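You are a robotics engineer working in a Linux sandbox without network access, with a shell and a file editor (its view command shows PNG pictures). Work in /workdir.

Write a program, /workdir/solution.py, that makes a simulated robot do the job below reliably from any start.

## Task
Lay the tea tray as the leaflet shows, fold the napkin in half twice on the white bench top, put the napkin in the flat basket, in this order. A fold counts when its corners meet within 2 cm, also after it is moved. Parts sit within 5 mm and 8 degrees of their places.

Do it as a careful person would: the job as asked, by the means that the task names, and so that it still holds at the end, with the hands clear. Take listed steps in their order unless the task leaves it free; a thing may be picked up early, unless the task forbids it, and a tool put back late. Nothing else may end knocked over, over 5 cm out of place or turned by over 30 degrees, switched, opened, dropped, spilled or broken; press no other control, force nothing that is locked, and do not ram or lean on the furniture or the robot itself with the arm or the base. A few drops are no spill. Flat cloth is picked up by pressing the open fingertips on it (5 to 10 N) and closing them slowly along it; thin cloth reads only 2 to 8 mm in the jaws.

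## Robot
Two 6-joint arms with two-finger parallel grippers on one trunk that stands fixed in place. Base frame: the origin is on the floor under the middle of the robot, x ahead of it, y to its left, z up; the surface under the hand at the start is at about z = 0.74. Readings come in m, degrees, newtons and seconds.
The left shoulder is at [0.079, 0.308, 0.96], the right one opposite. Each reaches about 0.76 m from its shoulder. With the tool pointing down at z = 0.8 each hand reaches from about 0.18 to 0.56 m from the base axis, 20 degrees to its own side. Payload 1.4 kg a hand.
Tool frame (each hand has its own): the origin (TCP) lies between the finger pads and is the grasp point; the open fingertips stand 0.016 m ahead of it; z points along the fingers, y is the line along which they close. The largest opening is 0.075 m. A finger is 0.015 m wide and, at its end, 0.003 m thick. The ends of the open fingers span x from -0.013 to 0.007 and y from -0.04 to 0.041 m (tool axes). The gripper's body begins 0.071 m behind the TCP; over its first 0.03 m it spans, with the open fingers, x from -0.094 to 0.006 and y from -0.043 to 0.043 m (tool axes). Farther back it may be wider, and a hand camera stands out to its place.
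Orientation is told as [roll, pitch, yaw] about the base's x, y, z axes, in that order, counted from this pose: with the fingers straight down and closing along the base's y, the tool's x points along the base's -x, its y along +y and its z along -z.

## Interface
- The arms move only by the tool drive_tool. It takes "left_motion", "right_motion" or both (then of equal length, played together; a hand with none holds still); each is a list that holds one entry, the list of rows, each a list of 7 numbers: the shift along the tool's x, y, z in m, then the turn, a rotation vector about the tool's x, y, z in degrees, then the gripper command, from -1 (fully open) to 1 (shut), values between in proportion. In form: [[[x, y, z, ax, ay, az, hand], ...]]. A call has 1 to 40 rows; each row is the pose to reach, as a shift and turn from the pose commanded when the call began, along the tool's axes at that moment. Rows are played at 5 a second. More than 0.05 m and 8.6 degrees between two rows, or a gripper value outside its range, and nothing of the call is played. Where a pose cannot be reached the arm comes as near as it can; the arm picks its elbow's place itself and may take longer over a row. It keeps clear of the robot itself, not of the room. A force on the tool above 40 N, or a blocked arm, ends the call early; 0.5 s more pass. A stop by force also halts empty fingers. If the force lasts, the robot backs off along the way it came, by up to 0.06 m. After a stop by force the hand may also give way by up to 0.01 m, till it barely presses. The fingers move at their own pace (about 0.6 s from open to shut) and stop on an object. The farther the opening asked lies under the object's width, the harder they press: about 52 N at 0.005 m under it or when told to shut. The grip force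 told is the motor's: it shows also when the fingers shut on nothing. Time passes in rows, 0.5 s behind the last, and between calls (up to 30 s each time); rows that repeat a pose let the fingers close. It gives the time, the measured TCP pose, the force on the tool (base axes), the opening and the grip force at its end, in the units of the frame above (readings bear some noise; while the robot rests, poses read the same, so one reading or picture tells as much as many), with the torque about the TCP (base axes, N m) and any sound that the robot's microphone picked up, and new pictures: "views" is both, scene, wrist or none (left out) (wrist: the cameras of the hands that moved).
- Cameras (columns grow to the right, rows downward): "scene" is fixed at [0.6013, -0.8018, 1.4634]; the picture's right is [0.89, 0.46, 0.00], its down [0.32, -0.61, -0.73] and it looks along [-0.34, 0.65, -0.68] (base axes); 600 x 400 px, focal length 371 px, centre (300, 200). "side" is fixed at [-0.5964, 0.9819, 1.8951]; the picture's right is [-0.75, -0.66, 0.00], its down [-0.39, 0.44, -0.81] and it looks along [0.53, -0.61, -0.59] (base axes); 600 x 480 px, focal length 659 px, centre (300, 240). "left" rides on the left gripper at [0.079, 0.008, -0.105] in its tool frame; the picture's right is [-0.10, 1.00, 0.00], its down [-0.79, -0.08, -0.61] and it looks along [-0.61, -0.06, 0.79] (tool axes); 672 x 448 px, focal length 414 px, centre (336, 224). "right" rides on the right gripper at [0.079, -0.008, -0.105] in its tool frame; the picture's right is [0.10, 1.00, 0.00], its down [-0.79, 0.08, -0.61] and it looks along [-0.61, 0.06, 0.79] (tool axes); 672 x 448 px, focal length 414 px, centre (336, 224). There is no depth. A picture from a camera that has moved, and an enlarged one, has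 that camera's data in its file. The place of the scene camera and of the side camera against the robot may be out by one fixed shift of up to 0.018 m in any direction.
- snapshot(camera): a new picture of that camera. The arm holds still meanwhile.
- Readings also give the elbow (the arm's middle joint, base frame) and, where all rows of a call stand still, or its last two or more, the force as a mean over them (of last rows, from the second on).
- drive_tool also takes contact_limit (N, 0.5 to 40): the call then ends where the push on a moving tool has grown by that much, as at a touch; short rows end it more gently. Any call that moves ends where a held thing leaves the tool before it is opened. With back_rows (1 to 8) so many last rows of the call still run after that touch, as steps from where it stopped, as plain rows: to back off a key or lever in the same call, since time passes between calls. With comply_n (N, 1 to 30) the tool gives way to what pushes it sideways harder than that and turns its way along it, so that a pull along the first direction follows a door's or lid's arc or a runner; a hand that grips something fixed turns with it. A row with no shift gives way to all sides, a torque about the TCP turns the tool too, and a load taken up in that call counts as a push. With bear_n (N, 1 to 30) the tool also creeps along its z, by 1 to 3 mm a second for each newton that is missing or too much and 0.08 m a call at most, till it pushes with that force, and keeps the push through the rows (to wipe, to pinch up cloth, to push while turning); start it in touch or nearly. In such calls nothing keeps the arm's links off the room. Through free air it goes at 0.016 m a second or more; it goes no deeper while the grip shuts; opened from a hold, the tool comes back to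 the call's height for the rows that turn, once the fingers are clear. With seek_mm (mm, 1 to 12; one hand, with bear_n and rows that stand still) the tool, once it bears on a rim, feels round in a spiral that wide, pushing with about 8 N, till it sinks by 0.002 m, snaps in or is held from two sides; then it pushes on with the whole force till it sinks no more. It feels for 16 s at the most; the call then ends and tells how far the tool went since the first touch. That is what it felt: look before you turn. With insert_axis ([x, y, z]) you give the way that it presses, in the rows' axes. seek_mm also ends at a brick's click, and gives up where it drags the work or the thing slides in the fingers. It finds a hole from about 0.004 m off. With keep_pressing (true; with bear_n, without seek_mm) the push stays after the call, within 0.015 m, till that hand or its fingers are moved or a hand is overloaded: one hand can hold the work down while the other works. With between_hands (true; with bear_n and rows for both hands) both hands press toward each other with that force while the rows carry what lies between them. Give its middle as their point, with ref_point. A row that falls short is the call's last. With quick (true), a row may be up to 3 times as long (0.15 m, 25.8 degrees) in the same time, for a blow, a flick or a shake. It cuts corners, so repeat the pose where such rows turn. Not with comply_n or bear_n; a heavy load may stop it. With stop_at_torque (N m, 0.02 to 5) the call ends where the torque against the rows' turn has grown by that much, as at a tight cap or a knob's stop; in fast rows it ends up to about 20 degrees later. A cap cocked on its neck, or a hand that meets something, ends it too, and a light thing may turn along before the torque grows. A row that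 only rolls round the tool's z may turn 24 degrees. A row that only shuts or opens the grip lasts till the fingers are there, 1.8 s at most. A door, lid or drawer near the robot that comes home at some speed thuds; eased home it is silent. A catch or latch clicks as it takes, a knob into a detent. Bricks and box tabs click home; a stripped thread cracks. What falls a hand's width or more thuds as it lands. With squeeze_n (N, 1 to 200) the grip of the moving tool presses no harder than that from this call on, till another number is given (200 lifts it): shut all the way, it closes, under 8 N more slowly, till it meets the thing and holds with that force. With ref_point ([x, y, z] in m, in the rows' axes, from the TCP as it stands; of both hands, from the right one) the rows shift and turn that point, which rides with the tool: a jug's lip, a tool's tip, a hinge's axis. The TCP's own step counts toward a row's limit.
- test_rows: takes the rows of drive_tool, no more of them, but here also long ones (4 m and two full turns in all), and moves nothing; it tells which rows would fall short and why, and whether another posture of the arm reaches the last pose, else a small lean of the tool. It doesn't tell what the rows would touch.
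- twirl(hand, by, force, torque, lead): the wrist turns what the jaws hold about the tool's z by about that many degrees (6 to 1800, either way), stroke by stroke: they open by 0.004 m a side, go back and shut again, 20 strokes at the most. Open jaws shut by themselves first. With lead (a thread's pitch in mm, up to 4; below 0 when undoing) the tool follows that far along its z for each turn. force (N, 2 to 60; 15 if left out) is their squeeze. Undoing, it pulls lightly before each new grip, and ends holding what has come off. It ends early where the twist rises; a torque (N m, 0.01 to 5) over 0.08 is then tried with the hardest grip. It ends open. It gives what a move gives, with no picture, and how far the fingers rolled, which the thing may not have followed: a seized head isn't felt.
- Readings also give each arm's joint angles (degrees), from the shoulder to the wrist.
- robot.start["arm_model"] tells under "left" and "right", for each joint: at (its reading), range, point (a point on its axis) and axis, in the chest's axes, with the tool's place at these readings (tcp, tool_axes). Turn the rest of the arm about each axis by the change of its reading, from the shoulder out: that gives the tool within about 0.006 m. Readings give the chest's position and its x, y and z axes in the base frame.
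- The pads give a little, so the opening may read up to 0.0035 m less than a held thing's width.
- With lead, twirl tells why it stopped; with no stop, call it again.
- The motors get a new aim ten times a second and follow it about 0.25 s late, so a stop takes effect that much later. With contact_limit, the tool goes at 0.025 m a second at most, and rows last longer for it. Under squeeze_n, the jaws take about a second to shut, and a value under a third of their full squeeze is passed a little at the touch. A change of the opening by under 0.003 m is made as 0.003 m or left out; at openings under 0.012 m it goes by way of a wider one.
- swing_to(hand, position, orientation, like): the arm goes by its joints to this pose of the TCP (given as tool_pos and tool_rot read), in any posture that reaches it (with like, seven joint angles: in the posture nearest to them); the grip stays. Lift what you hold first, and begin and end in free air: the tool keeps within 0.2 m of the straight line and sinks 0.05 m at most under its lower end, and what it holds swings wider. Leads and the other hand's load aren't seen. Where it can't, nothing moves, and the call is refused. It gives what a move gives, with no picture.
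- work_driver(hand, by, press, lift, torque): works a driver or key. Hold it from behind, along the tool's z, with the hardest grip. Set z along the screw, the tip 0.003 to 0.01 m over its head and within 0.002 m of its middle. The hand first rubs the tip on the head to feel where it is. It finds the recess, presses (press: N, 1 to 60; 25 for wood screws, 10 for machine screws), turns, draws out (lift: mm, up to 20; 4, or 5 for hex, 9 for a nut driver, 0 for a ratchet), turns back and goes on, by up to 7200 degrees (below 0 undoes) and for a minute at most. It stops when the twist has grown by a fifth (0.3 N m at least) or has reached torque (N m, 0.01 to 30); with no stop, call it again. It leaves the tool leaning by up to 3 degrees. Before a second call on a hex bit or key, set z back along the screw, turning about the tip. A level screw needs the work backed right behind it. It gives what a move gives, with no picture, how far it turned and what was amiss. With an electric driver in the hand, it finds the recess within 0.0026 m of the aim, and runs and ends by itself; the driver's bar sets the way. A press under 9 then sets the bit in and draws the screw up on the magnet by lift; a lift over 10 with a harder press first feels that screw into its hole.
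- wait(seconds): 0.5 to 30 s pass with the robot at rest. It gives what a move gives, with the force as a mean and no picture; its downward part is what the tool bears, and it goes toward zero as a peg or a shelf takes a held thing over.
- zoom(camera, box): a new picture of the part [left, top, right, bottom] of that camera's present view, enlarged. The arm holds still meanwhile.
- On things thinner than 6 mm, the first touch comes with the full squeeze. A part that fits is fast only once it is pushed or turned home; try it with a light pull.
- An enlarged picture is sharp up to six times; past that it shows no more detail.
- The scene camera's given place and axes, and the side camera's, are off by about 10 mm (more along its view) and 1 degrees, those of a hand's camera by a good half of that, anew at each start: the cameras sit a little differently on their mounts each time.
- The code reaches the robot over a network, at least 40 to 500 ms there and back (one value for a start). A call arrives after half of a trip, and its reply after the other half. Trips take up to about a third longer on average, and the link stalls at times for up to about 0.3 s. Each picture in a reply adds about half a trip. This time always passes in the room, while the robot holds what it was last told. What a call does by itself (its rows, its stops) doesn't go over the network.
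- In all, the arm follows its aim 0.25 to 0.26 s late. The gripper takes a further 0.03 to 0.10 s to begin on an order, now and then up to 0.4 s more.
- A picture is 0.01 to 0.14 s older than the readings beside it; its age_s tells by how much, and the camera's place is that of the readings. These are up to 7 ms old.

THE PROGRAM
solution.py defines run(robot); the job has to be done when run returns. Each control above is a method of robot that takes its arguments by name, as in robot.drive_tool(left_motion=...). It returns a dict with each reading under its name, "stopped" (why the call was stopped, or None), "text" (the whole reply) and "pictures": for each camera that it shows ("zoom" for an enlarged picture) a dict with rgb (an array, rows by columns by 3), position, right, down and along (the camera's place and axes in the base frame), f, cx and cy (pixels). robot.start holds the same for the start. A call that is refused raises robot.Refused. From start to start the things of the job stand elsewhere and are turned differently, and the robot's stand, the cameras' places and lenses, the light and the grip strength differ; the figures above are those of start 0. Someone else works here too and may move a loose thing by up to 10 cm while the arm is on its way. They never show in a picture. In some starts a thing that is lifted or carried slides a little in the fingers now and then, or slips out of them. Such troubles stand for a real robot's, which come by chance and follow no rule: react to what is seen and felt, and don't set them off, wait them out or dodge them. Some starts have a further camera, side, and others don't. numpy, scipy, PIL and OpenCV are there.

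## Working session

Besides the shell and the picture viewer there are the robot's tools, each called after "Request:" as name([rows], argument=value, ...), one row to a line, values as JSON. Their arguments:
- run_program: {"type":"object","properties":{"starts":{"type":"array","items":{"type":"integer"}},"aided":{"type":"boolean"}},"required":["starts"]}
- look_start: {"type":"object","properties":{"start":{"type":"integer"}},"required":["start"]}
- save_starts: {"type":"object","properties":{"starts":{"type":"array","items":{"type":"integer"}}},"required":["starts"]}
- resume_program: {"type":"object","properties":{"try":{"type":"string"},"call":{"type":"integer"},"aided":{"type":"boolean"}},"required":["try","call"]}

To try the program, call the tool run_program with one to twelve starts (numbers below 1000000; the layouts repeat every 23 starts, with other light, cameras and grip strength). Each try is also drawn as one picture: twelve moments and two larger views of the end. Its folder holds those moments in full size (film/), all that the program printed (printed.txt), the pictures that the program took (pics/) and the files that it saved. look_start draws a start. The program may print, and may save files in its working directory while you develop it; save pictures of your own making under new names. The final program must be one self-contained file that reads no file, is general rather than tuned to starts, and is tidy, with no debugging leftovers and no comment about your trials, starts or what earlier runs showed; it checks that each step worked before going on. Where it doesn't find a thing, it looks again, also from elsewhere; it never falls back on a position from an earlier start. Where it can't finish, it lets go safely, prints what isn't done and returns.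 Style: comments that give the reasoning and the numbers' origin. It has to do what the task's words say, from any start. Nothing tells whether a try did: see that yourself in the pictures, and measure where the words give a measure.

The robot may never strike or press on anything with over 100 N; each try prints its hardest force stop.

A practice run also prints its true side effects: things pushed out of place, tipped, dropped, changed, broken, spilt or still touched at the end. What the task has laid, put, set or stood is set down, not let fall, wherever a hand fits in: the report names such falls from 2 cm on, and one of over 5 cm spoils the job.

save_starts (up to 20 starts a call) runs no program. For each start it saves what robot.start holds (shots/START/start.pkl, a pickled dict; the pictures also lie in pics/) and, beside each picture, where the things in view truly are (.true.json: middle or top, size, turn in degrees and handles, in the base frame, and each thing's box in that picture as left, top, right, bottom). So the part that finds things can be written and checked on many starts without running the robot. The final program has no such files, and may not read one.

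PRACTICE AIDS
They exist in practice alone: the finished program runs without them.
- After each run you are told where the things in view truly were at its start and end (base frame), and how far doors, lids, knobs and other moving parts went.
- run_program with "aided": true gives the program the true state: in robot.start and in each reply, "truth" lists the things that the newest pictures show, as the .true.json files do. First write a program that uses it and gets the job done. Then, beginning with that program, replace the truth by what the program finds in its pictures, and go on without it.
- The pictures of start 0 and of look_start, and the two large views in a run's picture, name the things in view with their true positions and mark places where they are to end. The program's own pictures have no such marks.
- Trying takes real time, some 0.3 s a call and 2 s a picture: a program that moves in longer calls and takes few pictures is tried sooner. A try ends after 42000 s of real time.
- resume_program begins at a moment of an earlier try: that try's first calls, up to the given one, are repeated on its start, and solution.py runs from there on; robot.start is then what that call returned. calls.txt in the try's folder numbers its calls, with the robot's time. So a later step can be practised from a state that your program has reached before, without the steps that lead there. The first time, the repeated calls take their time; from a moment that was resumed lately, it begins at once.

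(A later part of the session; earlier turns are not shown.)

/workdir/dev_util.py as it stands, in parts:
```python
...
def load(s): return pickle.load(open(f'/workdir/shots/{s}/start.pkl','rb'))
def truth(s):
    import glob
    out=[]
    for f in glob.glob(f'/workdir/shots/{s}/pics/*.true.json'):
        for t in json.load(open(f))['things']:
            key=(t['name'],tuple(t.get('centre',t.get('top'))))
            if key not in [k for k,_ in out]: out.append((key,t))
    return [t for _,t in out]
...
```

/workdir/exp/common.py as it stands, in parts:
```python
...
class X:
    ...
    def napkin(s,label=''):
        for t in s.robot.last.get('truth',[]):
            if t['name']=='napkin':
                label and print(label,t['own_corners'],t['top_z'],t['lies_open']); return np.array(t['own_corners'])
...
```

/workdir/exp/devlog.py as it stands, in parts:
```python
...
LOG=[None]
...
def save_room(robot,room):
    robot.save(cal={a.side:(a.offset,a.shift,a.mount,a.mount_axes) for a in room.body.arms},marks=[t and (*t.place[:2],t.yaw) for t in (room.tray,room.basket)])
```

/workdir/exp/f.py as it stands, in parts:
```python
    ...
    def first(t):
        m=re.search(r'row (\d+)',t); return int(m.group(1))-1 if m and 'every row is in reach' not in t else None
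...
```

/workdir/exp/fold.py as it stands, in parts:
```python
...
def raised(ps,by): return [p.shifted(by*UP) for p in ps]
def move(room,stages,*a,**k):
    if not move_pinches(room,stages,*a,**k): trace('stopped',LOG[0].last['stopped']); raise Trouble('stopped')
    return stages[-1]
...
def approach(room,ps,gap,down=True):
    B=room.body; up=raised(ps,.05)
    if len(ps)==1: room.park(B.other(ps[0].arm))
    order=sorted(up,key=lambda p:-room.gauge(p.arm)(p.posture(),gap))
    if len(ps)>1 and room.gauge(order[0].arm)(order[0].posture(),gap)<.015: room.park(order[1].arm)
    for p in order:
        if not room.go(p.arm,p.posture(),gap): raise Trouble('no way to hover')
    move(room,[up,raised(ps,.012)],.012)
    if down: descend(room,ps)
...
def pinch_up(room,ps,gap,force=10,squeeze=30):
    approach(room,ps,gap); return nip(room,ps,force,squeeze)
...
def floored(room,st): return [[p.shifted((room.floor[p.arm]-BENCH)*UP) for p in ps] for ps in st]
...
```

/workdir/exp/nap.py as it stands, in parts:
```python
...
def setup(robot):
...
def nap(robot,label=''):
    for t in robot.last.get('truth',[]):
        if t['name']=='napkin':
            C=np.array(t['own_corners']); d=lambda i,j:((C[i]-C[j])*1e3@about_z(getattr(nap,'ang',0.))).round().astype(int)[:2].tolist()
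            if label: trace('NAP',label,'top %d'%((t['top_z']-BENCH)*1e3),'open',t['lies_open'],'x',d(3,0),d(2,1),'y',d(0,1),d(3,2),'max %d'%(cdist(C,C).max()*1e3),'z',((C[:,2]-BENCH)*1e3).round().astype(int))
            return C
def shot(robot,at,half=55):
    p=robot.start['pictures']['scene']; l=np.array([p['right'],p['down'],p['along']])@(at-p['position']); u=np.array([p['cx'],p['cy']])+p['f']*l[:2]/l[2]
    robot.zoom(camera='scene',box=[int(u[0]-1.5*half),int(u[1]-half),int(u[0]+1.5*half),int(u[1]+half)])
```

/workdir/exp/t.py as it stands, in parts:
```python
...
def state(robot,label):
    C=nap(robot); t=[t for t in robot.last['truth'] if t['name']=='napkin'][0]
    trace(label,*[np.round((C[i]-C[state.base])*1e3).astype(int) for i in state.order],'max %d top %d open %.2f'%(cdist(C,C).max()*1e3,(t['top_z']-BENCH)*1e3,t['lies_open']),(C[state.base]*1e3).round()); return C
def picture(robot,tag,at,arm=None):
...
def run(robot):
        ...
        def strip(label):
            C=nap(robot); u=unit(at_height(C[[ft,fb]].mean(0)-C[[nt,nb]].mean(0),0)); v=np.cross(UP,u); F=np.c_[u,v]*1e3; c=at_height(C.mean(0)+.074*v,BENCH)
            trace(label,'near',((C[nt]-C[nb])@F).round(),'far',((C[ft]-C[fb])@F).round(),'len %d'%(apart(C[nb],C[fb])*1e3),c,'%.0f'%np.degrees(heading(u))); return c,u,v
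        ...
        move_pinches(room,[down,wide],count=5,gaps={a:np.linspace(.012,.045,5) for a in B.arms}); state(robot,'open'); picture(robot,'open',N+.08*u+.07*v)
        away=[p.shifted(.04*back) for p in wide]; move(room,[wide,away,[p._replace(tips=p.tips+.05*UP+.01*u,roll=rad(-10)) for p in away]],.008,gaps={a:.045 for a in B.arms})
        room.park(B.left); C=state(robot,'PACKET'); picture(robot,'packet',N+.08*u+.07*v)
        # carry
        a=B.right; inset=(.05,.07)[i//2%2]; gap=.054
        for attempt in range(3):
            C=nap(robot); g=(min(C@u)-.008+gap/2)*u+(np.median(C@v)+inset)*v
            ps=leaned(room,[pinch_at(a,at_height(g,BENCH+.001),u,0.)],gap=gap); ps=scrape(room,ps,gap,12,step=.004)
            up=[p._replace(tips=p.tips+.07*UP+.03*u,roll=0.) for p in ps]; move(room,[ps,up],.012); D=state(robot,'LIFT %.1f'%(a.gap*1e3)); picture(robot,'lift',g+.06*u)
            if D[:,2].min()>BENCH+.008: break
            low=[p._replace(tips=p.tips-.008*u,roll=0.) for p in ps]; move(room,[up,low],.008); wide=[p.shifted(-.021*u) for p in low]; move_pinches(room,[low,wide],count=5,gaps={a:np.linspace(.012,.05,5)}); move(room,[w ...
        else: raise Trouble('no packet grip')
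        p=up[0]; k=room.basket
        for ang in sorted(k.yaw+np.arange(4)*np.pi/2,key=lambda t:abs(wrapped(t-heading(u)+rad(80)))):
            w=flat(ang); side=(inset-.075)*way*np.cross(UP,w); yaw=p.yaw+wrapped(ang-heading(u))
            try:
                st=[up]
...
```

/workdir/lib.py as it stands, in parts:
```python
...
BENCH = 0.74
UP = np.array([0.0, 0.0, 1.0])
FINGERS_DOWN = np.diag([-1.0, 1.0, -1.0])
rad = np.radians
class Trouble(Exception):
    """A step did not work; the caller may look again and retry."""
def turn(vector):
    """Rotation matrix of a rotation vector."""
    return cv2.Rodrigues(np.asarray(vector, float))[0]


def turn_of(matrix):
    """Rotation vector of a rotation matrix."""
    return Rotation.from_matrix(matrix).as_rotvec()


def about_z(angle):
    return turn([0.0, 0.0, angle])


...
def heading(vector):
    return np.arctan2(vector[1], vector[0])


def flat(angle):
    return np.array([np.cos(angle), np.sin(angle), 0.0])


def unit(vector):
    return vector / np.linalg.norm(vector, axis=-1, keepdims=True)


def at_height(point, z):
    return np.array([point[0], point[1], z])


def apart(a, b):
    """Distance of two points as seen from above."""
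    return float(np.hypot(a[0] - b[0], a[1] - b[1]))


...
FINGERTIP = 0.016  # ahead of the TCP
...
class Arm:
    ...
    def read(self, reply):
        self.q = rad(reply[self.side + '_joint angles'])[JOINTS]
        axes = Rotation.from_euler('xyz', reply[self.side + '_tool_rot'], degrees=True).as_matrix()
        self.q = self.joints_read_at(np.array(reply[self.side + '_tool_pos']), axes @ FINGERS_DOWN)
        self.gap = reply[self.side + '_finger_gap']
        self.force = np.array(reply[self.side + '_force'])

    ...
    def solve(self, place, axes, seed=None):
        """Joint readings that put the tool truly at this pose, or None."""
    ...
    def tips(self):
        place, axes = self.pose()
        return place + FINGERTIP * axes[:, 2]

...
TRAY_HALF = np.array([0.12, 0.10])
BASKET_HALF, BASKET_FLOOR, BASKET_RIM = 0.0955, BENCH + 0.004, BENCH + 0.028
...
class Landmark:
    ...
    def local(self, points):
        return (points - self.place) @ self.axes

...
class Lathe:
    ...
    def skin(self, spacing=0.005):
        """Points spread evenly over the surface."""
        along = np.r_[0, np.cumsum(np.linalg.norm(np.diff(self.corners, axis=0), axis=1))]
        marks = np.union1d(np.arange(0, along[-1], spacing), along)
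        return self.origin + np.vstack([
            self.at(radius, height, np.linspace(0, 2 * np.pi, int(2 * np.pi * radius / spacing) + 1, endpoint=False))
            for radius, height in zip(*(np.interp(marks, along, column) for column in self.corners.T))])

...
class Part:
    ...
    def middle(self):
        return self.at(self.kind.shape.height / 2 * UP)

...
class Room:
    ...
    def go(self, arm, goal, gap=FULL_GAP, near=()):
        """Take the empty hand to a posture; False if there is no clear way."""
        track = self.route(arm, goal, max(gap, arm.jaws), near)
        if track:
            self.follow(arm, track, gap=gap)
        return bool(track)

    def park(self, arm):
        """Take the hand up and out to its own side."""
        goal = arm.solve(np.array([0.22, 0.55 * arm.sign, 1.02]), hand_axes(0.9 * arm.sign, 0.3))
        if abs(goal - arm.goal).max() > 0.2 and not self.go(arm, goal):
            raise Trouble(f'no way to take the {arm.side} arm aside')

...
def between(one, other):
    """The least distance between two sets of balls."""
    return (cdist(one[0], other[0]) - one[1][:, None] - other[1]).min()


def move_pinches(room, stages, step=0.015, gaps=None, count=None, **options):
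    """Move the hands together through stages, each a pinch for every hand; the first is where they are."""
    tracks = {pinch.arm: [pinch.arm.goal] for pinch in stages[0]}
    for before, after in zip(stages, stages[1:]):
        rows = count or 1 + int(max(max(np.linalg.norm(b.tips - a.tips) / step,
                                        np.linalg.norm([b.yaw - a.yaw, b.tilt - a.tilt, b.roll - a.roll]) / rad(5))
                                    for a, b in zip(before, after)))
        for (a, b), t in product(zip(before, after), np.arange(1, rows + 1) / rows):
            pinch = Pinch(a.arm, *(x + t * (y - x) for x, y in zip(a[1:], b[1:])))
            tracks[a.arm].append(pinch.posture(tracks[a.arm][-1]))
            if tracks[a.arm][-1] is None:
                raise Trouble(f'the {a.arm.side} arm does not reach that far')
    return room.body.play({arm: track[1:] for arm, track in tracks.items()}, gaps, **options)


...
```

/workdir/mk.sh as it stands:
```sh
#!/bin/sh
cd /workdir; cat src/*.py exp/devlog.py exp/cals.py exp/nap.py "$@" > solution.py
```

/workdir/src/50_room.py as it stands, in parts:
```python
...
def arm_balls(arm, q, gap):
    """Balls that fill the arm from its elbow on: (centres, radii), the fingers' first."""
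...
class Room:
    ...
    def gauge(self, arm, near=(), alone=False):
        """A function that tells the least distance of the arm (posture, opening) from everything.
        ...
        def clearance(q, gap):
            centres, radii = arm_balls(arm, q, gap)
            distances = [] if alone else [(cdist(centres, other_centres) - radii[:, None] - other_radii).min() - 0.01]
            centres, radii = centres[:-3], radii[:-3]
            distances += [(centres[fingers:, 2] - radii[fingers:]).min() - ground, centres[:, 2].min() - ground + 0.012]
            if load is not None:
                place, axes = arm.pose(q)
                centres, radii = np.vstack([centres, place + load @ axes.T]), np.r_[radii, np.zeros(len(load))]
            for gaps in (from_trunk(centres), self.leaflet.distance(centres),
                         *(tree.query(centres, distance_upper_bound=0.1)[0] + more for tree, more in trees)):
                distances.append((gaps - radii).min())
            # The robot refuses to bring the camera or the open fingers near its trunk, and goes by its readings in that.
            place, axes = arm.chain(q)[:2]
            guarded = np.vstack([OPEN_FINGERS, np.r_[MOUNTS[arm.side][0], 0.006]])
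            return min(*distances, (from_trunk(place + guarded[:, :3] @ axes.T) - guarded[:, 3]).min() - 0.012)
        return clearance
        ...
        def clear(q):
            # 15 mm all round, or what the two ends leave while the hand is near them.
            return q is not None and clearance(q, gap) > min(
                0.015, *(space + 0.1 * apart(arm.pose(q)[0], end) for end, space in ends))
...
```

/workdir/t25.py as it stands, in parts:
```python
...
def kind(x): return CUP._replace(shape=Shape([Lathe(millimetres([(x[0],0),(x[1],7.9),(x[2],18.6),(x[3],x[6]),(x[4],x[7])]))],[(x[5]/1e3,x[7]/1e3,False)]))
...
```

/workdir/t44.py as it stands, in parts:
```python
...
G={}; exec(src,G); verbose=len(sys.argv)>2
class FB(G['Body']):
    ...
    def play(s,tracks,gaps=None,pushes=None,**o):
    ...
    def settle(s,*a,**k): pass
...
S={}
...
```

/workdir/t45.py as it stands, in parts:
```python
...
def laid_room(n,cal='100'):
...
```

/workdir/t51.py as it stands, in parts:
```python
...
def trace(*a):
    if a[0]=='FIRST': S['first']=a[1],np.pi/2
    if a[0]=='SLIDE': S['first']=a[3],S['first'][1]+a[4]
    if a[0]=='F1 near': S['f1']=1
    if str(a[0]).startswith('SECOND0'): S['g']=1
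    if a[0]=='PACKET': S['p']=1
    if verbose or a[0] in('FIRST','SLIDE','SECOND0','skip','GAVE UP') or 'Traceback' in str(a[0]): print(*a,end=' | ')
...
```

```bash
cd /workdir && python3 - <<'EOF'
import re
s=open('src/50_room.py').read()
s=s.replace("- guarded[:, 3]).min() - 0.012)","- guarded[:, 3]).min() - 0.02)")
open('src/50_room.py','w').write(s)
EOF
cat > exp/grip.py <<'EOF'
class Grip(namedtuple('Grip', 'arm tips way lean tilt spin')):
    """way: compass direction; lean: fingers toward way; tilt: fingers to the left of it; spin about the fingers, +-90 deg closes along way"""
    @property
    def axes(self):
        return about_z(self.way) @ turn([0, -self.lean, 0]) @ turn([self.tilt, 0, 0]) @ FINGERS_DOWN @ about_z(self.spin)
    @property
    def upper(self):
        return about_z(self.way) @ turn([0, -self.lean, 0])[:, 0]
    def shifted(self, by):
        return self._replace(tips=self.tips + by)
    def opened(self, gap):
        """the lower (rear) fingertip stays"""
        return self.shifted(gap / 2 * self.upper)
    def backed(self, by):
        return self.shifted(-by * self.axes[:, 2])
    def posture(self, seed=None):
        axes = self.axes
        return self.arm.solve(self.tips - FINGERTIP * axes[:, 2], axes, seed)
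def grip(arm, tips, way, lean, tilt, spin):
    return Grip(arm, tips, way, *rad([lean, tilt, spin]))
def move_pinches(room, stages, step=0.015, gaps=None, count=None, **options):
    tracks = {g.arm: [g.arm.goal] for g in stages[0]}
    for before, after in zip(stages, stages[1:]):
        rows = count or 1 + int(max(max(np.linalg.norm(b.tips - a.tips) / step, np.linalg.norm(turn_of(b.axes @ a.axes.T)) / rad(6)) for a, b in zip(before, after)))
        for (a, b), t in product(zip(before, after), np.arange(1, rows + 1) / rows):
            tracks[a.arm].append(Grip(a.arm, *(x + t * (y - x) for x, y in zip(a[1:], b[1:]))).posture(tracks[a.arm][-1]))
            if tracks[a.arm][-1] is None:
                raise Trouble(f'the {a.arm.side} arm does not reach that far')
    return room.body.play({arm: track[1:] for arm, track in tracks.items()}, gaps, **options)
def rep(s,ps): trace(s,*[x for p in ps for x in (p.arm.side[0],((p.arm.tips()-p.tips)@about_z(p.way)*1e3).round(1),p.arm.force[2],p.arm.gap)])
WHY=[]
def plan(room, styles, least=.008):
    """styles: for each arm a list of (cost, stations); a station is (gap, grips to choose from)"""
    gauges={a:room.gauge(a,alone=True) for a in room.body.arms}; memo={}
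    def fit(gap,g):
        key=(g.arm,gap,*np.round(np.r_[g.tips,g[2:]],4))
        if key not in memo:
            q=g.posture(); memo[key]=q is not None and q[2]>rad(36) and abs(q[5])<rad(112) and gauges[g.arm](q,gap)>.003 and (g,arm_balls(g.arm,q,gap))
        return memo[key]
    def track(stations):
        found=[]
        for k,(gap,options) in enumerate(stations):
            found.append(next(filter(None,(fit(gap,g) for g in options)),None))
            if not found[-1]: WHY.append((options[0].arm.side[0],k)); return None
        return found
    ways=[]
    for style in styles:
        ways.append(list(islice(((c,t) for c,st in sorted(style,key=lambda o:o[0]) for t in [track(st)] if t),8)))
        if not ways[-1]: return None
    best,low=None,np.inf
    for choice in sorted(product(*ways),key=lambda ch:sum(c for c,_ in ch)):
        cost=sum(c for c,_ in choice)
        if cost>low: break
        stages=list(zip(*(t for _,t in choice))); space=min(between(s[0][1],s[1][1]) for s in stages) if len(choice)>1 else 1
        if space>least and cost+2500*max(0,.02-space)<low: best,low=[[g for g,_ in s] for s in stages],cost+2500*max(0,.02-space); plan.space=space
    if not best: WHY.append(('both',0))
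    return best
class Strip(namedtuple('Strip','middle way')):
    """way: from the crease to the hems; along: to the left of it"""
    def at(self,along,across,z): return at_height(self.middle+along*flat(self.way+np.pi/2)+across*flat(self.way),BENCH+z)
LAY=[(.205,.145),(.195,.127),(.11,.121),(.07,.10),(.035,.07),(.012,.035),(0,.01)]
def first_fold(room,napkin,strip):
    def style(arm,tilt,spin):
        def station(s,across,z,gap=0.): return gap,[grip(arm,s.at(.122*arm.sign,across,z),s.way,lean,tilt,spin) for lean in ((0,12,-12,24,-24,34) if z>.04 else (0,))]
        over=Strip(strip.at(0,LAY[0][0]-.055,0),strip.way); half=Strip((over.middle+napkin.middle)/2,(strip.way+napkin.way)/2)
        return abs(tilt)+20*(spin*arm.sign>0),[station(napkin,0,.001,.055),station(napkin,0,.07,.055),station(napkin,0,.145),station(half,0,.145)]+[station(strip,a-.055,z) for a,z in LAY]+[station(strip,-.077,.007,.04)]
    return plan(room,[[style(a,-a.sign*t*np.sign(-s*a.sign),s) for t in range(-8,41,8) for s in (90,-90)] for a in room.body.arms])
FLIP=[(.272,.055,15),(.235,.085,50),(.19,.10,75),(.13,.095,105),(.085,.065,135),(.05,.035,160),(.024,.012,180)]
def second_fold(room,strip,inset=.045,depth=.022,lean=55,high=.005):
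    A,B=room.body.arms; along=strip.way+np.pi/2
    def tube(first,last,spin,leanA):
        low=grip(A,strip.at(inset-.152,-.064,.002),strip.way,leanA,-first,90); held=low._replace(tips=strip.at(inset-.152,-.055,.058))
        st=[(.044,[low.opened(.044).shifted(-.028*flat(strip.way))]),(.044,[low.opened(.044)])]+[(0.,[held])]*3
        for s,z,psi in FLIP:
            more=(inset-depth)*np.array([np.cos(rad(psi)),-np.sin(rad(psi))*(psi<120)]); lift=.012*psi/180
            st.append((0.,[grip(A,strip.at(.152-s+more[0],-.061,z+more[1]+lift),strip.way,leanA+up*np.sin(rad(psi)),-first-(last-first)*psi/180,90-psi*spin/180) for up in (12,5,-3)]))
        return abs(first-20)/2+abs(last+first)/2+(180-spin)/2+(lean-leanA),st+[(.03,[st[-1][1][0].opened(.03).backed(.025)])]
    def hem(tilt,leanB):
        trace_=[(.056,[grip(B,strip.at(d-.152,v,high),along,leanB,-tilt,-90).opened(.056)]) for d,v in ((-.015,-.035),(depth,-.022),(depth,.056))]
        st=[(.056,[trace_[0][1][0].shifted(.06*UP-.03*flat(along))])]*2+trace_
        for s,z,psi in FLIP:
            st.append((0.,[grip(B,strip.at(.152-s,.056,z),along,l,-tilt,-90) for l in np.unique(np.clip(np.array([0,10,20,28])+max(90-psi,0),0,leanB))]))
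        return abs(tilt-20)+(lean-leanB),st+[st[-1]]
    return plan(room,[[tube(f,l,s,la) for f in (25,12) for l in (-10,0,12) for s in (180,160,140) for la in (lean,lean-10)],[hem(t,l) for t in (8,16,24,32) for l in (lean,lean-10)]])
def free_room(room,middle,ang,half,near):
    t=np.linspace(-1,1,25); P=np.vstack([np.c_[t,0*t+s][:,::w] for s in(-1,1) for w in(-1,1)])*half@about_z(ang)[:2,:2].T+middle[:2]; P=np.insert(P,2,BENCH,axis=1)
    gaps=[(abs(m.local(P)[:,:2])-h).max(axis=1).min() for m,h in((room.tray,TRAY_HALF),(room.basket,BASKET_HALF))]
    gaps+=[cdist(P[:,:2],p.at(p.kind.shape.skin[::5])[:,:2]).min() for p in room.parts]
    return min(*gaps,P[:,0].min()-near+.015)
def strips(room,napkin):
    out=[]
    for x,y,way in product(np.arange(.40,.50,.015),np.arange(-.16,.11,.015),rad([0,-8,-16,-24,-32,8,16])):
        s=Strip(np.array([x,y,BENCH]),way); free=min(free_room(room,s.middle,way,np.array([.08,.152]),0),free_room(room,s.at(0,.1,0),way,np.array([.05,.152]),0)+.01)
        if free>.008: out.append((abs(x-.435)+.5*abs(y+.02+.12*-way)+.1*abs(way+.12)+2*max(0,.035-free),s))
    return [s for _,s in sorted(out,key=lambda o:o[0])]
EOF
cat > t55.py <<'EOF'
exec(open('t45.py').read().split("if __name__")[0]); exec(open('exp/grip.py').read())
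from collections import Counter
for n in map(int,sys.argv[1].split(',')):
    room,C=laid_room(n); c=C.mean(0); nap_=Strip(c,heading((C[[3,2]]-C[[0,1]]).mean(0))); t0=time.time(); WHY.clear(); S=strips(room,nap_); got=None; W=Counter()
    for k,s in enumerate(S[:int(sys.argv[2])]):
        WHY.clear(); st=second_fold(room,s)
        if not st: W[Counter(w for w in WHY if w[0]==WHY[-1][0]).most_common(1)[0][0]]+=1; continue
        sp=plan.space; WHY.clear(); f=first_fold(room,nap_,s)
        if not f: W[('F1',)+Counter(w for w in WHY if w[0]==WHY[-1][0]).most_common(1)[0][0]]+=1; continue
        got=k; break
    d=lambda g:np.degrees(g[3:]).round().astype(int).tolist()
    print(n,c[:2].round(2),len(S),got,'%.0fs'%(time.time()-t0),dict(W),*([s.middle[:2].round(3),round(np.degrees(s.way)),'sp %.0f'%(sp*1e3),'A',d(st[0][0]),d(st[-2][0]),'B',d(st[2][1]),d(st[-2][1]),'F1',d(f[0][0]),d(f[0][1])] if got is not None else []),flush=True)
EOF
./mk.sh exp/fold.py; (timeout 550 python3 t55.py 8,0,6,18 25 > /tmp/a0.txt &  timeout 550 python3 t55.py 1,16,15,20 25 > /tmp/a1.txt; wait); cat /tmp/a0.txt /tmp/a1.txt
```

```text
8 [0.38 0.  ] 648 None 6s {('r', 0): 25}
0 [ 0.38 -0.15] 422 None 7s {('r', 0): 25}
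6 [0.36 0.1 ] 210 None 6s {('r', 0): 25}
18 [ 0.41 -0.16] 100 None 7s {('r', 0): 25}
1 [ 0.43 -0.05] 435 None 6s {('r', 0): 25}
16 [ 0.38 -0.05] 370 None 8s {('r', 0): 25}
15 [0.48 0.05] 121 None 7s {('r', 0): 25}
20 [ 0.45 -0.14] 144 None 13s {('l', 11): 2, ('r', 0): 23}
```

```bash
cd /workdir && sed -i 's/20\*(spin\*arm.sign>0)/20*(spin*arm.sign<0)/; s/-a.sign\*t\*np.sign(-s\*a.sign),s)/-t*np.sign(s),s)/; s/-tilt,-90)/-tilt,90)/g' exp/grip.py && (timeout 550 python3 t55.py 8,0,6,18 25 > /tmp/a0.txt &  timeout 550 python3 t55.py 1,16,15,20 25 > /tmp/a1.txt; wait); cat /tmp/a0.txt /tmp/a1.txt
```

```text
8 [0.38 0.  ] 648 5 3s {('r', 2): 5} [ 0.43 -0.01] -8 sp 21 A [45, -25, 90] [45, 0, -90] B [45, -8, 90] [28, -8, 90] F1 [0, -8, 90] [0, 0, -90]
0 [ 0.38 -0.15] 422 0 2s {} [ 0.43 -0.1 ] -8 sp 13 A [45, -12, 90] [45, 0, -70] B [55, -8, 90] [10, -8, 90] F1 [0, -8, 90] [0, 0, -90]
6 [0.36 0.1 ] 210 None 7s {('r', 2): 21, ('r', 3): 4}
18 [ 0.41 -0.16] 100 None 8s {('r', 3): 11, ('F1', 'l', 0): 4, ('both', 0): 2, ('r', 2): 8}
1 [ 0.43 -0.05] 435 0 2s {} [ 0.43 -0.04] -8 sp 24 A [45, -12, 90] [45, 0, -90] B [55, -8, 90] [20, -8, 90] F1 [0, -8, 90] [0, 0, -90]
16 [ 0.38 -0.05] 370 8 4s {('r', 2): 7, ('F1', 'l', 0): 1} [ 0.445 -0.07 ] 0 sp 24 A [55, -12, 90] [55, 0, -70] B [55, -8, 90] [20, -8, 90] F1 [0, 0, 90] [0, 8, -90]
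15 [0.48 0.05] 121 None 7s {('r', 2): 15, ('r', 3): 9, ('both', 0): 1}
20 [ 0.45 -0.14] 144 None 21s {('l', 11): 2, ('F1', 'l', 0): 20, ('both', 0): 2, ('r', 2): 1}
```

```bash
cd /workdir && cat > exp/u.py <<'EOF'
def state(robot,label,way=0.):
    C=nap(robot); t=[t for t in robot.last['truth'] if t['name']=='napkin'][0]
    trace(label,*[np.round((C[i]-C[0])@about_z(way)*1e3).astype(int) for i in (3,2,1)],'max %d top %d open %.2f'%(cdist(C,C).max()*1e3,(t['top_z']-BENCH)*1e3,t['lies_open']),(C[0]*1e3).round()); return C
def picture(robot,tag,at,arm=None):
    robot.tag=tag
    if arm: robot.snapshot(camera=arm.side)
    else: shot(robot,at,50)
    robot.tag=''
def jaws(room,before,after,first,last,**k):
    """change the opening in step with a move"""
    n=max(2,int(abs(last-first)/.008)+1); ts=np.linspace(0,1,n+1); k0=0
    at=lambda t:[Grip(a.arm,*(x+t*(y-x) for x,y in zip(a[1:],b[1:]))) for a,b in zip(before,after)]
    for _ in range(4):
        gs=first+ts[k0+1:]*(last-first)
        if move_pinches(room,[at(t) for t in ts[k0:]],count=1,gaps={g.arm:gs for g in before},**k): break
        trace('halt',LOG[0].last['stopped'][:30]); k0=int(np.clip(round((before[0].arm.gap-first)/(last-first)*n),0,n-1))
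    return after
def shut(room,g,gap,to):
    jaws(room,[g],[to],gap,.012); move_pinches(room,[[to],[to]],count=1,gaps={g.arm:0},squeeze_n=30); move_pinches(room,[[to],[to]],count=2,squeeze_n=200)
def hover(room,g,gap):
    if not room.go(g.arm,g.posture(),gap): raise Trouble('no way to hover')
def touch(room,g,gap):
    """the level at which this hand's lower fingertip reads on the bench; g is the open hand with that tip 2 mm up"""
    up=g.shifted(.04*UP); hover(room,up,gap); near=g.shifted(.008*UP); move(room,[[up],[near]],.012); room.body.settle([g.arm],.001,3)
    move(room,[[near],[g.shifted(-.008*UP)],[g.shifted(-.008*UP)]],.004); level=g.arm.tips()[2]-g.tips[2]+.002; trace('touch',g.arm.side,'%.1f'%(level*1e3),g.arm.force[2]); return level
def wedge(room,out,inn,gap,back):
    level=touch(room,out,gap); low=[g.shifted((level-.0035)*UP) for g in (out,inn)]; move(room,[[out.shifted(-.008*UP)],[low[0]],[low[1]]],.006); rep('wedged',low[1:])
    to=inn.shifted(level*UP-back*flat(inn.way)); shut(room,low[1],gap,to); return to,level
def run(robot):
    robot,room,n=setup(robot); B=room.body; A,H=B.arms; nap.ang=0.
    i=STARTS.index(n); back=(0.,.01)[i%2]; depth=(.02,.028)[i//2%2]; high=(.004,.009)[i//4%2]; carry=(.06,.085)[i//3%2]
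    try:
        C=nap(robot); napkin=Strip(C.mean(0),heading((C[[3,2]]-C[[0,1]]).mean(0)))
        for strip in strips(room,napkin)[:150]:
            st=second_fold(room,strip,depth=depth,high=high) and first_fold(room,napkin,strip)
            if st: break
        else: raise Trouble('no plan')
        trace('FIRST',strip.middle,strip.way); v=flat(strip.way)
        ps=pinch_up(room,st[0],.055); st=floored(room,st); move(room,[ps]+st[1:5],.014); move(room,[st[4]]*2,count=6); C=nap(robot)
        trace('hang',*[((C[a]-C[b])@about_z(strip.way)*1e3).round() for a,b in((3,0),(2,1))],((C[:,2]-BENCH)*1e3).round())
        move(room,st[4:-1],.012); low=[g._replace(tips=at_height(g.tips,room.floor[g.arm]+.007)) for g in st[-2]]; move(room,[st[-2],low],.004)
        wide=jaws(room,low,[g.opened(-.04) for g in low],.005,.04); move(room,[wide,raised(wide,.05)],.01)
        def seen(label):
            C=nap(robot); u=unit(at_height(C[[0,3]].mean(0)-C[[1,2]].mean(0),0)); v=np.cross(u,UP); s=Strip(at_height(C.mean(0)-.075*v,BENCH),heading(v))
            trace(label,*[((C[a]-C[b])@about_z(s.way)*1e3).round()[:2] for a,b in((3,0),(2,1))],'len %d'%(apart(C[0],C[1])*1e3),((s.middle-strip.middle)*1e3).round()[:2],'%.0f'%np.degrees(s.way-strip.way)); return s
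        s=seen('F1'); st=second_fold(room,s,depth=depth,high=high)
        if not st:
            trace('moved plan'); st=[[g._replace(tips=s.middle+about_z(s.way-strip.way)@(g.tips-strip.middle),way=g.way+s.way-strip.way) for g in gs] for gs in second_fold(room,strip,depth=depth,high=high)]
        d=lambda g:np.degrees(g[3:]).round().astype(int)
        trace('SECOND',s.middle,'A',d(st[0][0]),d(st[-2][0]),'B',d(st[2][1]),d(st[-2][1]),'sp %d'%(plan.space*1e3)); v,u=flat(s.way),flat(s.way+np.pi/2); F=about_z(s.way)*1e3
        room.park(H); a,levelA=wedge(room,st[0][0],st[1][0],.044,back); st=[[x.shifted(levelA*UP),y] for x,y in st]
        move(room,[[a],[st[2][0]]],.008); B.settle([A],.0015,2); rep('lifted',[st[2][0]]); seen('A'); picture(robot,'lift',s.at(-.12,0,.02))
        levelB=touch(room,st[2][1].shifted((.002-high)*UP),.056); st=[[x,y.shifted(levelB*UP)] for x,y in st]
        move(room,[[st[2][1].shifted(-.01*UP)],[st[2][1]]],.006); B.settle([H],.001,2); move(room,[[st[2][1]],[st[3][1]]],.008); picture(robot,'enter',s.at(-.12,0,.02)); picture(robot,'enter',0,H)
        move(room,[[st[3][1]],[st[4][1]]],.008); rep('traced',[st[4][1]]); seen('B'); picture(robot,'trace',s.at(-.12,0,.02)); picture(robot,'trace',0,H)
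        g=st[4][1]; to=g.shifted(-.028*(g.upper@u)*u); shut(room,g,.056,to); up=[st[5][0],st[5][1]]; move(room,[[st[4][0],to],up],.008); C=nap(robot)
        trace('GRIP %.1f %.1f'%(A.gap*1e3,H.gap*1e3),'top',((C[2]-H.tips())@F).round(),'bottom',((C[1]-H.tips())@F).round()); picture(robot,'grip',s.at(-.12,0,.04)); picture(robot,'grip',0,H)
        if max(np.linalg.norm(C[k]-H.tips()) for k in (1,2))>.065: raise Trouble('no grip')
        N=C[[0,3]].mean(0); move(room,st[5:9],.012); C=nap(robot); picture(robot,'flip',s.at(0,0,.04)); slid=at_height(C[[0,3]].mean(0)-N,0)
        rel=C[[1,2]].mean(0)-H.tips(); inset=rel@v; deep=np.linalg.norm(rel-inset*v); trace('slid',(slid@F).round(),'inset %.0f deep %.0f'%(inset*1e3,deep*1e3))
        def aimed(gs):
            N=nap(robot)[[0,3]].mean(0); by=at_height(N-s.at(.152,.075,0),0); return [gs[0].shifted(by),gs[1].shifted(by+(.019-inset)*v+(.02-deep)*u)]
        rest=[aimed(gs) for gs in st[9:11]]; move(room,[st[8]]+rest,.01); B.settle(B.arms,.0015,2); down=aimed(st[11]); move(room,[rest[-1],down],.006); rep('down',down); state(robot,'held',s.way); picture(robot,'down',s.at(.08,0,.02))
        a,=jaws(room,down[:1],[down[0].opened(.03)],.004,.03); out=a.shifted(-.028*v+.006*UP); move(room,[[a],[out],[out.backed(.03)]],.008); state(robot,'A off',s.way)
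        b,=jaws(room,down[1:],[down[1].opened(.045)],.004,.045); state(robot,'B open',s.way); picture(robot,'open',s.at(.08,0,.02)); move(room,[[b],[b.backed(.04)]],.008)
        room.park(H); room.park(A); C=state(robot,'PACKET',s.way); picture(robot,'packet',s.at(.08,0,.02))
        N=at_height(C.mean(0),BENCH); k=room.basket; way=min(k.yaw+np.arange(-4,5)*np.pi/2,key=lambda t:abs(t-np.pi/2)); w=flat(way); nose=N-.141*u-.072*v
        def style(lean,tilt):
            g=grip(H,nose+.011*u+.002*UP,s.way+np.pi/2,lean,tilt,90); st=[(.056,[g.opened(.056).shifted(-.03*u)]),(.056,[g.opened(.056)]),(0.,[g.shifted(.045*UP)])]
            for a,z,leans in((.135,carry,(45,35,25)),(.08,carry,(45,35,25)),(0,.055,(40,30,20)),(-.05,.042,(30,20,10)),(-.055,.017,(30,20,10))):
                st.append((.03*(z<.02),[grip(H,at_height(k.place+a*w,BENCH+z),way,l,tilt,90) for l in leans]))
            return abs(tilt)+55-lean,st
        st=plan(room,[[style(l,t) for l in (55,45) for t in (0,-10,-20,10)]])
        if not st: raise Trouble('no carry %s'%WHY[-8:])
        trace('CARRY',d(st[0][0]),d(st[-1][0])); a,level=wedge(room,st[0][0],st[1][0],.056,back*1.3); st=[[g.shifted(level*UP)] for g, in st]
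        move(room,[[a],st[2]],.008); state(robot,'LIFT %.1f'%(H.gap*1e3),s.way); picture(robot,'held',nose+.06*u)
        move(room,st[2:5],.012); state(robot,'rim',way-np.pi/2); picture(robot,'rim',k.place+.12*w); move(room,st[4:],.012); state(robot,'laid',way-np.pi/2); picture(robot,'laid',k.place)
        jaws(room,st[-1],st[-1],.004,.03); move(room,[st[-1],[st[-1][0].backed(.05)]],.008); room.park(H); C=state(robot,'BASKET',way-np.pi/2); trace('in',(k.local(C.mean(0))*1e3).round()); picture(robot,'basket',k.place)
    except Trouble as e:
        import traceback; print('GAVE UP',e); trace('GAVE UP',e,[f.name+str(f.lineno) for f in traceback.extract_tb(e.__traceback__)])
    except Exception:
        import traceback; trace(traceback.format_exc()); print('CRASH')
    finally: save_room(robot,room)
STARTS='100 101 102 103 104 106 107 108 109 111 112 0 2 6 8 11 14 15 18 19 20 21'.split()
EOF
cat > t56.py <<'EOF'
# dry run with a crude cloth stand-in
exec(open('t44.py').read().split("S={}")[0]); S={}
def trace(*a):
    if a[0]=='FIRST': S['s']=G['Strip'](a[1],a[2])
    if a[0]=='traced': S['g']=1
    if a[0]=='held': S['p']=1
    if verbose or a[0] in('FIRST','SECOND','CARRY','GAVE UP') or 'Traceback' in str(a[0]): print(*[np.round(x,2) if isinstance(x,(float,np.ndarray)) else x for x in a],end=' | ')
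G['Body']=FB; G['shot']=lambda *a:None; G['picture']=lambda *a:None; G['save_room']=lambda r,room: print(' rows',room.body.n,'apart',round(room.body.worst,3))
nap0=G['nap']; init=FB.__init__
def keep(s,r): init(s,r); S['B']=s
FB.__init__=keep
def fake_nap(robot,label=''):
    C=nap0(robot,'').copy()
    if 's' in S:
        s=S['s']; C=np.array([s.at(.152*k,.075,0) for k in (1,-1,-1,1)])
        if 'g' in S: C[1:3]=S['B'].right.tips()+.019*flat(s.way)+.02*UP
        if 'p' in S: C[1:3]=C[0]
    return C
G['nap']=fake_nap
for n in (sys.argv[1].split(',')):
    class R: start=dict(load(int(n)%23),truth=truth(int(n)%23)); Refused=Exception; wait=lambda **k:dict(R.start,pictures={})
    G['trace']=trace; S.clear(); G['os'].getcwd=lambda:'start'+n; print(n,end=' '); t0=time.time(); G['run'](R); sys.stdout.flush()
EOF
./mk.sh exp/fold.py exp/grip.py exp/u.py; (timeout 570 python3 t56.py 100,101,102,103,104,106,107,108,109,111,112 > /tmp/a0.txt 2>&1 &  timeout 570 python3 t56.py 0,2,6,8,11,14,15,18,19,20,21 > /tmp/a1.txt 2>&1; wait); cat /tmp/a0.txt /tmp/a1.txt | cut -c1-330
```

```text
100 FIRST [0.4  0.02 0.74] -0.28 | SECOND [0.4  0.02 0.74] A [ 45 -25  90] [ 45  10 -90] B [55 -8 90] [28 -8 90] sp 22 | CARRY [55  0 90] [30  0 90] |  rows 610 apart 0.02
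101 FIRST [ 0.46 -0.13  0.74] 0.0 | SECOND [ 0.46 -0.13  0.74] A [ 55 -25  90] [ 55   0 -70] B [55 -8 90] [20 -8 90] sp 23 | CARRY [55  0 90] [30  0 90] |  rows 608 apart 0.03
102 FIRST [0.42 0.03 0.74] -0.28 | SECOND [0.42 0.03 0.74] A [ 45 -25  90] [ 45   0 -90] B [ 45 -16  90] [ 28 -16  90] sp 17 | CARRY [55  0 90] [30  0 90] |  rows 614 apart 0.012
103 FIRST [ 0.43 -0.01  0.74] 0.0 | SECOND [ 0.43 -0.01  0.74] A [ 45 -25  90] [ 45   0 -70] B [45 -8 90] [28 -8 90] sp 21 | CARRY [55  0 90] [30  0 90] |  rows 610 apart 0.018
104 FIRST [ 0.42 -0.09  0.74] -0.42 | SECOND [ 0.42 -0.09  0.74] A [ 45 -12  90] [ 45  10 -90] B [55 -8 90] [10 -8 90] sp 17 | CARRY [55  0 90] [30  0 90] |  rows 607 apart 0.012
106 FIRST [ 0.43 -0.06  0.74] -0.14 | SECOND [ 0.43 -0.06  0.74] A [ 45 -25  90] [ 45 -12 -90] B [ 45 -16  90] [ 10 -16  90] sp 9 | CARRY [55  0 90] [30  0 90] |  rows 610 apart 0.008
107 FIRST [0.43 0.05 0.74] 0.0 | SECOND [0.43 0.05 0.74] A [ 45 -25  90] [ 45   0 -90] B [ 45 -16  90] [ 28 -16  90] sp 15 | GAVE UP the right arm does not reach that far
GAVE UP the right arm does not reach that far ['run2213', 'jaws2163', 'move_pinches2081'] |  rows 399 apart 0.011
108 FIRST [ 0.43 -0.07  0.74] -0.28 | SECOND [ 0.43 -0.07  0.74] A [ 45 -25  90] [ 45 -12 -90] B [ 45 -16  90] [ 10 -16  90] sp 15 | CARRY [55  0 90] [30  0 90] |  rows 605 apart 0.009
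109 FIRST [ 0.43 -0.15  0.74] -0.14 | SECOND [ 0.43 -0.15  0.74] A [ 45 -25  90] [ 45 -12 -70] B [45 -8 90] [10 -8 90] sp 19 | CARRY [55  0 90] [30  0 90] | GAVE UP the right arm does not reach that far
GAVE UP the right arm does not reach that far ['run2226', 'move1942', 'move_pinches2081'] |  rows 578 apart 0.012
111 FIRST [ 0.43 -0.03  0.74] -0.28 | SECOND [ 0.43 -0.03  0.74] A [ 45 -25  90] [ 45  10 -90] B [45 -8 90] [28 -8 90] sp 20 | CARRY [55  0 90] [30  0 90] |  rows 603 apart 0.02
112 FIRST [ 0.4  -0.16  0.74] 0.0 | SECOND [ 0.4  -0.16  0.74] A [ 45 -25  90] [ 45 -12 -70] B [45 -8 90] [ 0 -8 90] sp 8 | CARRY [55  0 90] [30  0 90] |  rows 592 apart 0.011
0 GAVE UP no plan
GAVE UP no plan ['run2185'] |  rows 0 apart 1
2 FIRST [0.43 0.03 0.74] 0.0 | SECOND [0.43 0.03 0.74] A [ 45 -25  90] [ 45 -12 -90] B [ 45 -16  90] [ 28 -16  90] sp 12 | GAVE UP the right arm does not reach that far
GAVE UP the right arm does not reach that far ['run2213', 'jaws2163', 'move_pinches2081'] |  rows 398 apart 0.009
6 GAVE UP no plan
GAVE UP no plan ['run2185'] |  rows 0 apart 1
8 FIRST [ 0.43 -0.04  0.74] -0.28 | SECOND [ 0.43 -0.04  0.74] A [ 45 -25  90] [ 45   0 -90] B [ 45 -16  90] [ 20 -16  90] sp 9 | CARRY [55  0 90] [30  0 90] |  rows 607 apart 0.005
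11 FIRST [ 0.43 -0.01  0.74] 0.0 | SECOND [ 0.43 -0.01  0.74] A [ 45 -25  90] [ 45   0 -70] B [45 -8 90] [28 -8 90] sp 15 | CARRY [55  0 90] [30  0 90] |  rows 609 apart 0.013
14 FIRST [ 0.46 -0.04  0.74] 0.0 | SECOND [ 0.46 -0.04  0.74] A [ 55 -25  90] [ 55  10 -70] B [45 -8 90] [28 -8 90] sp 21 | GAVE UP the left arm does not reach that far
GAVE UP the left arm does not reach that far ['run2212', 'move1942', 'move_pinches2081'] |  rows 397 apart 0.024
15 FIRST [0.43 0.06 0.74] -0.56 | SECOND [0.43 0.06 0.74] A [ 55 -25  90] [ 55   0 -90] B [ 45 -16  90] [ 28 -16  90] sp 16 | GAVE UP the right arm does not reach that far
GAVE UP the right arm does not reach that far ['run2213', 'jaws2163', 'move_pinches2081'] |  rows 401 apart 0.017
18 FIRST [ 0.43 -0.16  0.74] -0.14 | SECOND [ 0.43 -0.16  0.74] A [ 45 -25  90] [ 45   0 -70] B [45 -8 90] [ 0 -8 90] sp 11 | CARRY [55  0 90] [30  0 90] |  rows 598 apart 0.007
19 FIRST [ 0.43 -0.03  0.74] -0.14 | SECOND [ 0.43 -0.03  0.74] A [ 45 -25  90] [ 45 -12 -90] B [ 45 -16  90] [ 20 -16  90] sp 13 | CARRY [55  0 90] [30  0 90] |  rows 605 apart 0.007
20 FIRST [ 0.49 -0.06  0.74] -0.14 | SECOND [ 0.49 -0.06  0.74] A [ 55 -25  90] [ 55   0 -90] B [ 45 -16  90] [ 28 -16  90] sp 18 | CARRY [55  0 90] [30  0 90] |  rows 618 apart 0.018
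21 FIRST [ 0.43 -0.06  0.74] 0.0 | SECOND [ 0.43 -0.06  0.74] A [ 45 -25  90] [ 45   0 -70] B [45 -8 90] [20 -8 90] sp 20 | GAVE UP the right arm does not reach that far
GAVE UP the right arm does not reach that far ['run2213', 'jaws2163', 'move_pinches2081'] |  rows 400 apart 0.012
```

```bash
cd /workdir && python3 - <<'EOF'
s=open('exp/grip.py').read()
s=s.replace("return abs(tilt-20)+(lean-leanB),st+[st[-1]]","return abs(tilt-20)+(lean-leanB),st[:-1]+[(0.,[g for g in st[-1][1] if g.opened(.045).shifted(.005*flat(along)).posture() is not None] or st[-1][1][:1]),st[-1]]")
open('exp/grip.py','w').write(s)
s=open('exp/u.py').read()
s=s.replace("STARTS='100 101 102 103 104 106 107 108 109 111 112 0 2 6 8 11 14 15 18 19 20 21'","STARTS='100 101 102 103 104 108 111 112 11 18 19 20'")
open('exp/u.py','w').write(s)
EOF
./mk.sh exp/fold.py exp/grip.py exp/u.py; (timeout 570 python3 t56.py 100,101,102,103,104,108 > /tmp/a0.txt 2>&1 &  timeout 570 python3 t56.py 111,112,11,18,19,20 > /tmp/a1.txt 2>&1; wait); cat /tmp/a0.txt /tmp/a1.txt | sed 's/FIRST.*SECOND//' | cut -c1-250
```

```text
100  [0.4  0.02 0.74] A [ 45 -25  90] [ 45  10 -90] B [55 -8 90] [28 -8 90] sp 22 | CARRY [55  0 90] [30  0 90] |  rows 610 apart 0.02
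101  [ 0.46 -0.13  0.74] A [ 55 -25  90] [ 55   0 -70] B [55 -8 90] [20 -8 90] sp 23 | CARRY [55  0 90] [30  0 90] |  rows 608 apart 0.03
102  [0.42 0.03 0.74] A [ 45 -25  90] [ 45   0 -90] B [ 45 -16  90] [ 28 -16  90] sp 17 | CARRY [55  0 90] [30  0 90] |  rows 614 apart 0.012
103  [ 0.43 -0.01  0.74] A [ 45 -25  90] [ 45   0 -70] B [45 -8 90] [28 -8 90] sp 21 | CARRY [55  0 90] [30  0 90] |  rows 610 apart 0.018
104  [ 0.42 -0.09  0.74] A [ 45 -12  90] [ 45  10 -90] B [55 -8 90] [20 -8 90] sp 17 | CARRY [55  0 90] [30  0 90] |  rows 607 apart 0.012
108  [ 0.43 -0.07  0.74] A [ 45 -25  90] [ 45   0 -90] B [ 45 -16  90] [ 20 -16  90] sp 11 | CARRY [55  0 90] [30  0 90] |  rows 604 apart 0.005
111  [ 0.45 -0.04  0.74] A [ 55 -25  90] [ 55  10 -90] B [45 -8 90] [28 -8 90] sp 22 | CARRY [55  0 90] [30  0 90] |  rows 605 apart 0.019
112 GAVE UP no plan
GAVE UP no plan ['run2185'] |  rows 0 apart 1
11  [ 0.43 -0.01  0.74] A [ 45 -25  90] [ 45 -12 -70] B [45 -8 90] [28 -8 90] sp 21 | CARRY [55  0 90] [30  0 90] |  rows 610 apart 0.017
18  [ 0.42 -0.15  0.74] A [ 45 -25  90] [ 45 -12 -70] B [45 -8 90] [ 0 -8 90] sp 11 | GAVE UP the left arm does not reach that far
GAVE UP the left arm does not reach that far ['run2212', 'move1942', 'move_pinches2081'] |  rows 387 apart 0.007
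19  [ 0.43 -0.03  0.74] A [ 45 -25  90] [ 45 -12 -90] B [ 45 -16  90] [ 20 -16  90] sp 13 | CARRY [55  0 90] [30  0 90] |  rows 608 apart 0.007
20  [ 0.49 -0.06  0.74] A [ 55 -25  90] [ 55  10 -90] B [ 45 -16  90] [ 28 -16  90] sp 12 | CARRY [55  0 90] [30  0 90] |  rows 619 apart 0.012
```

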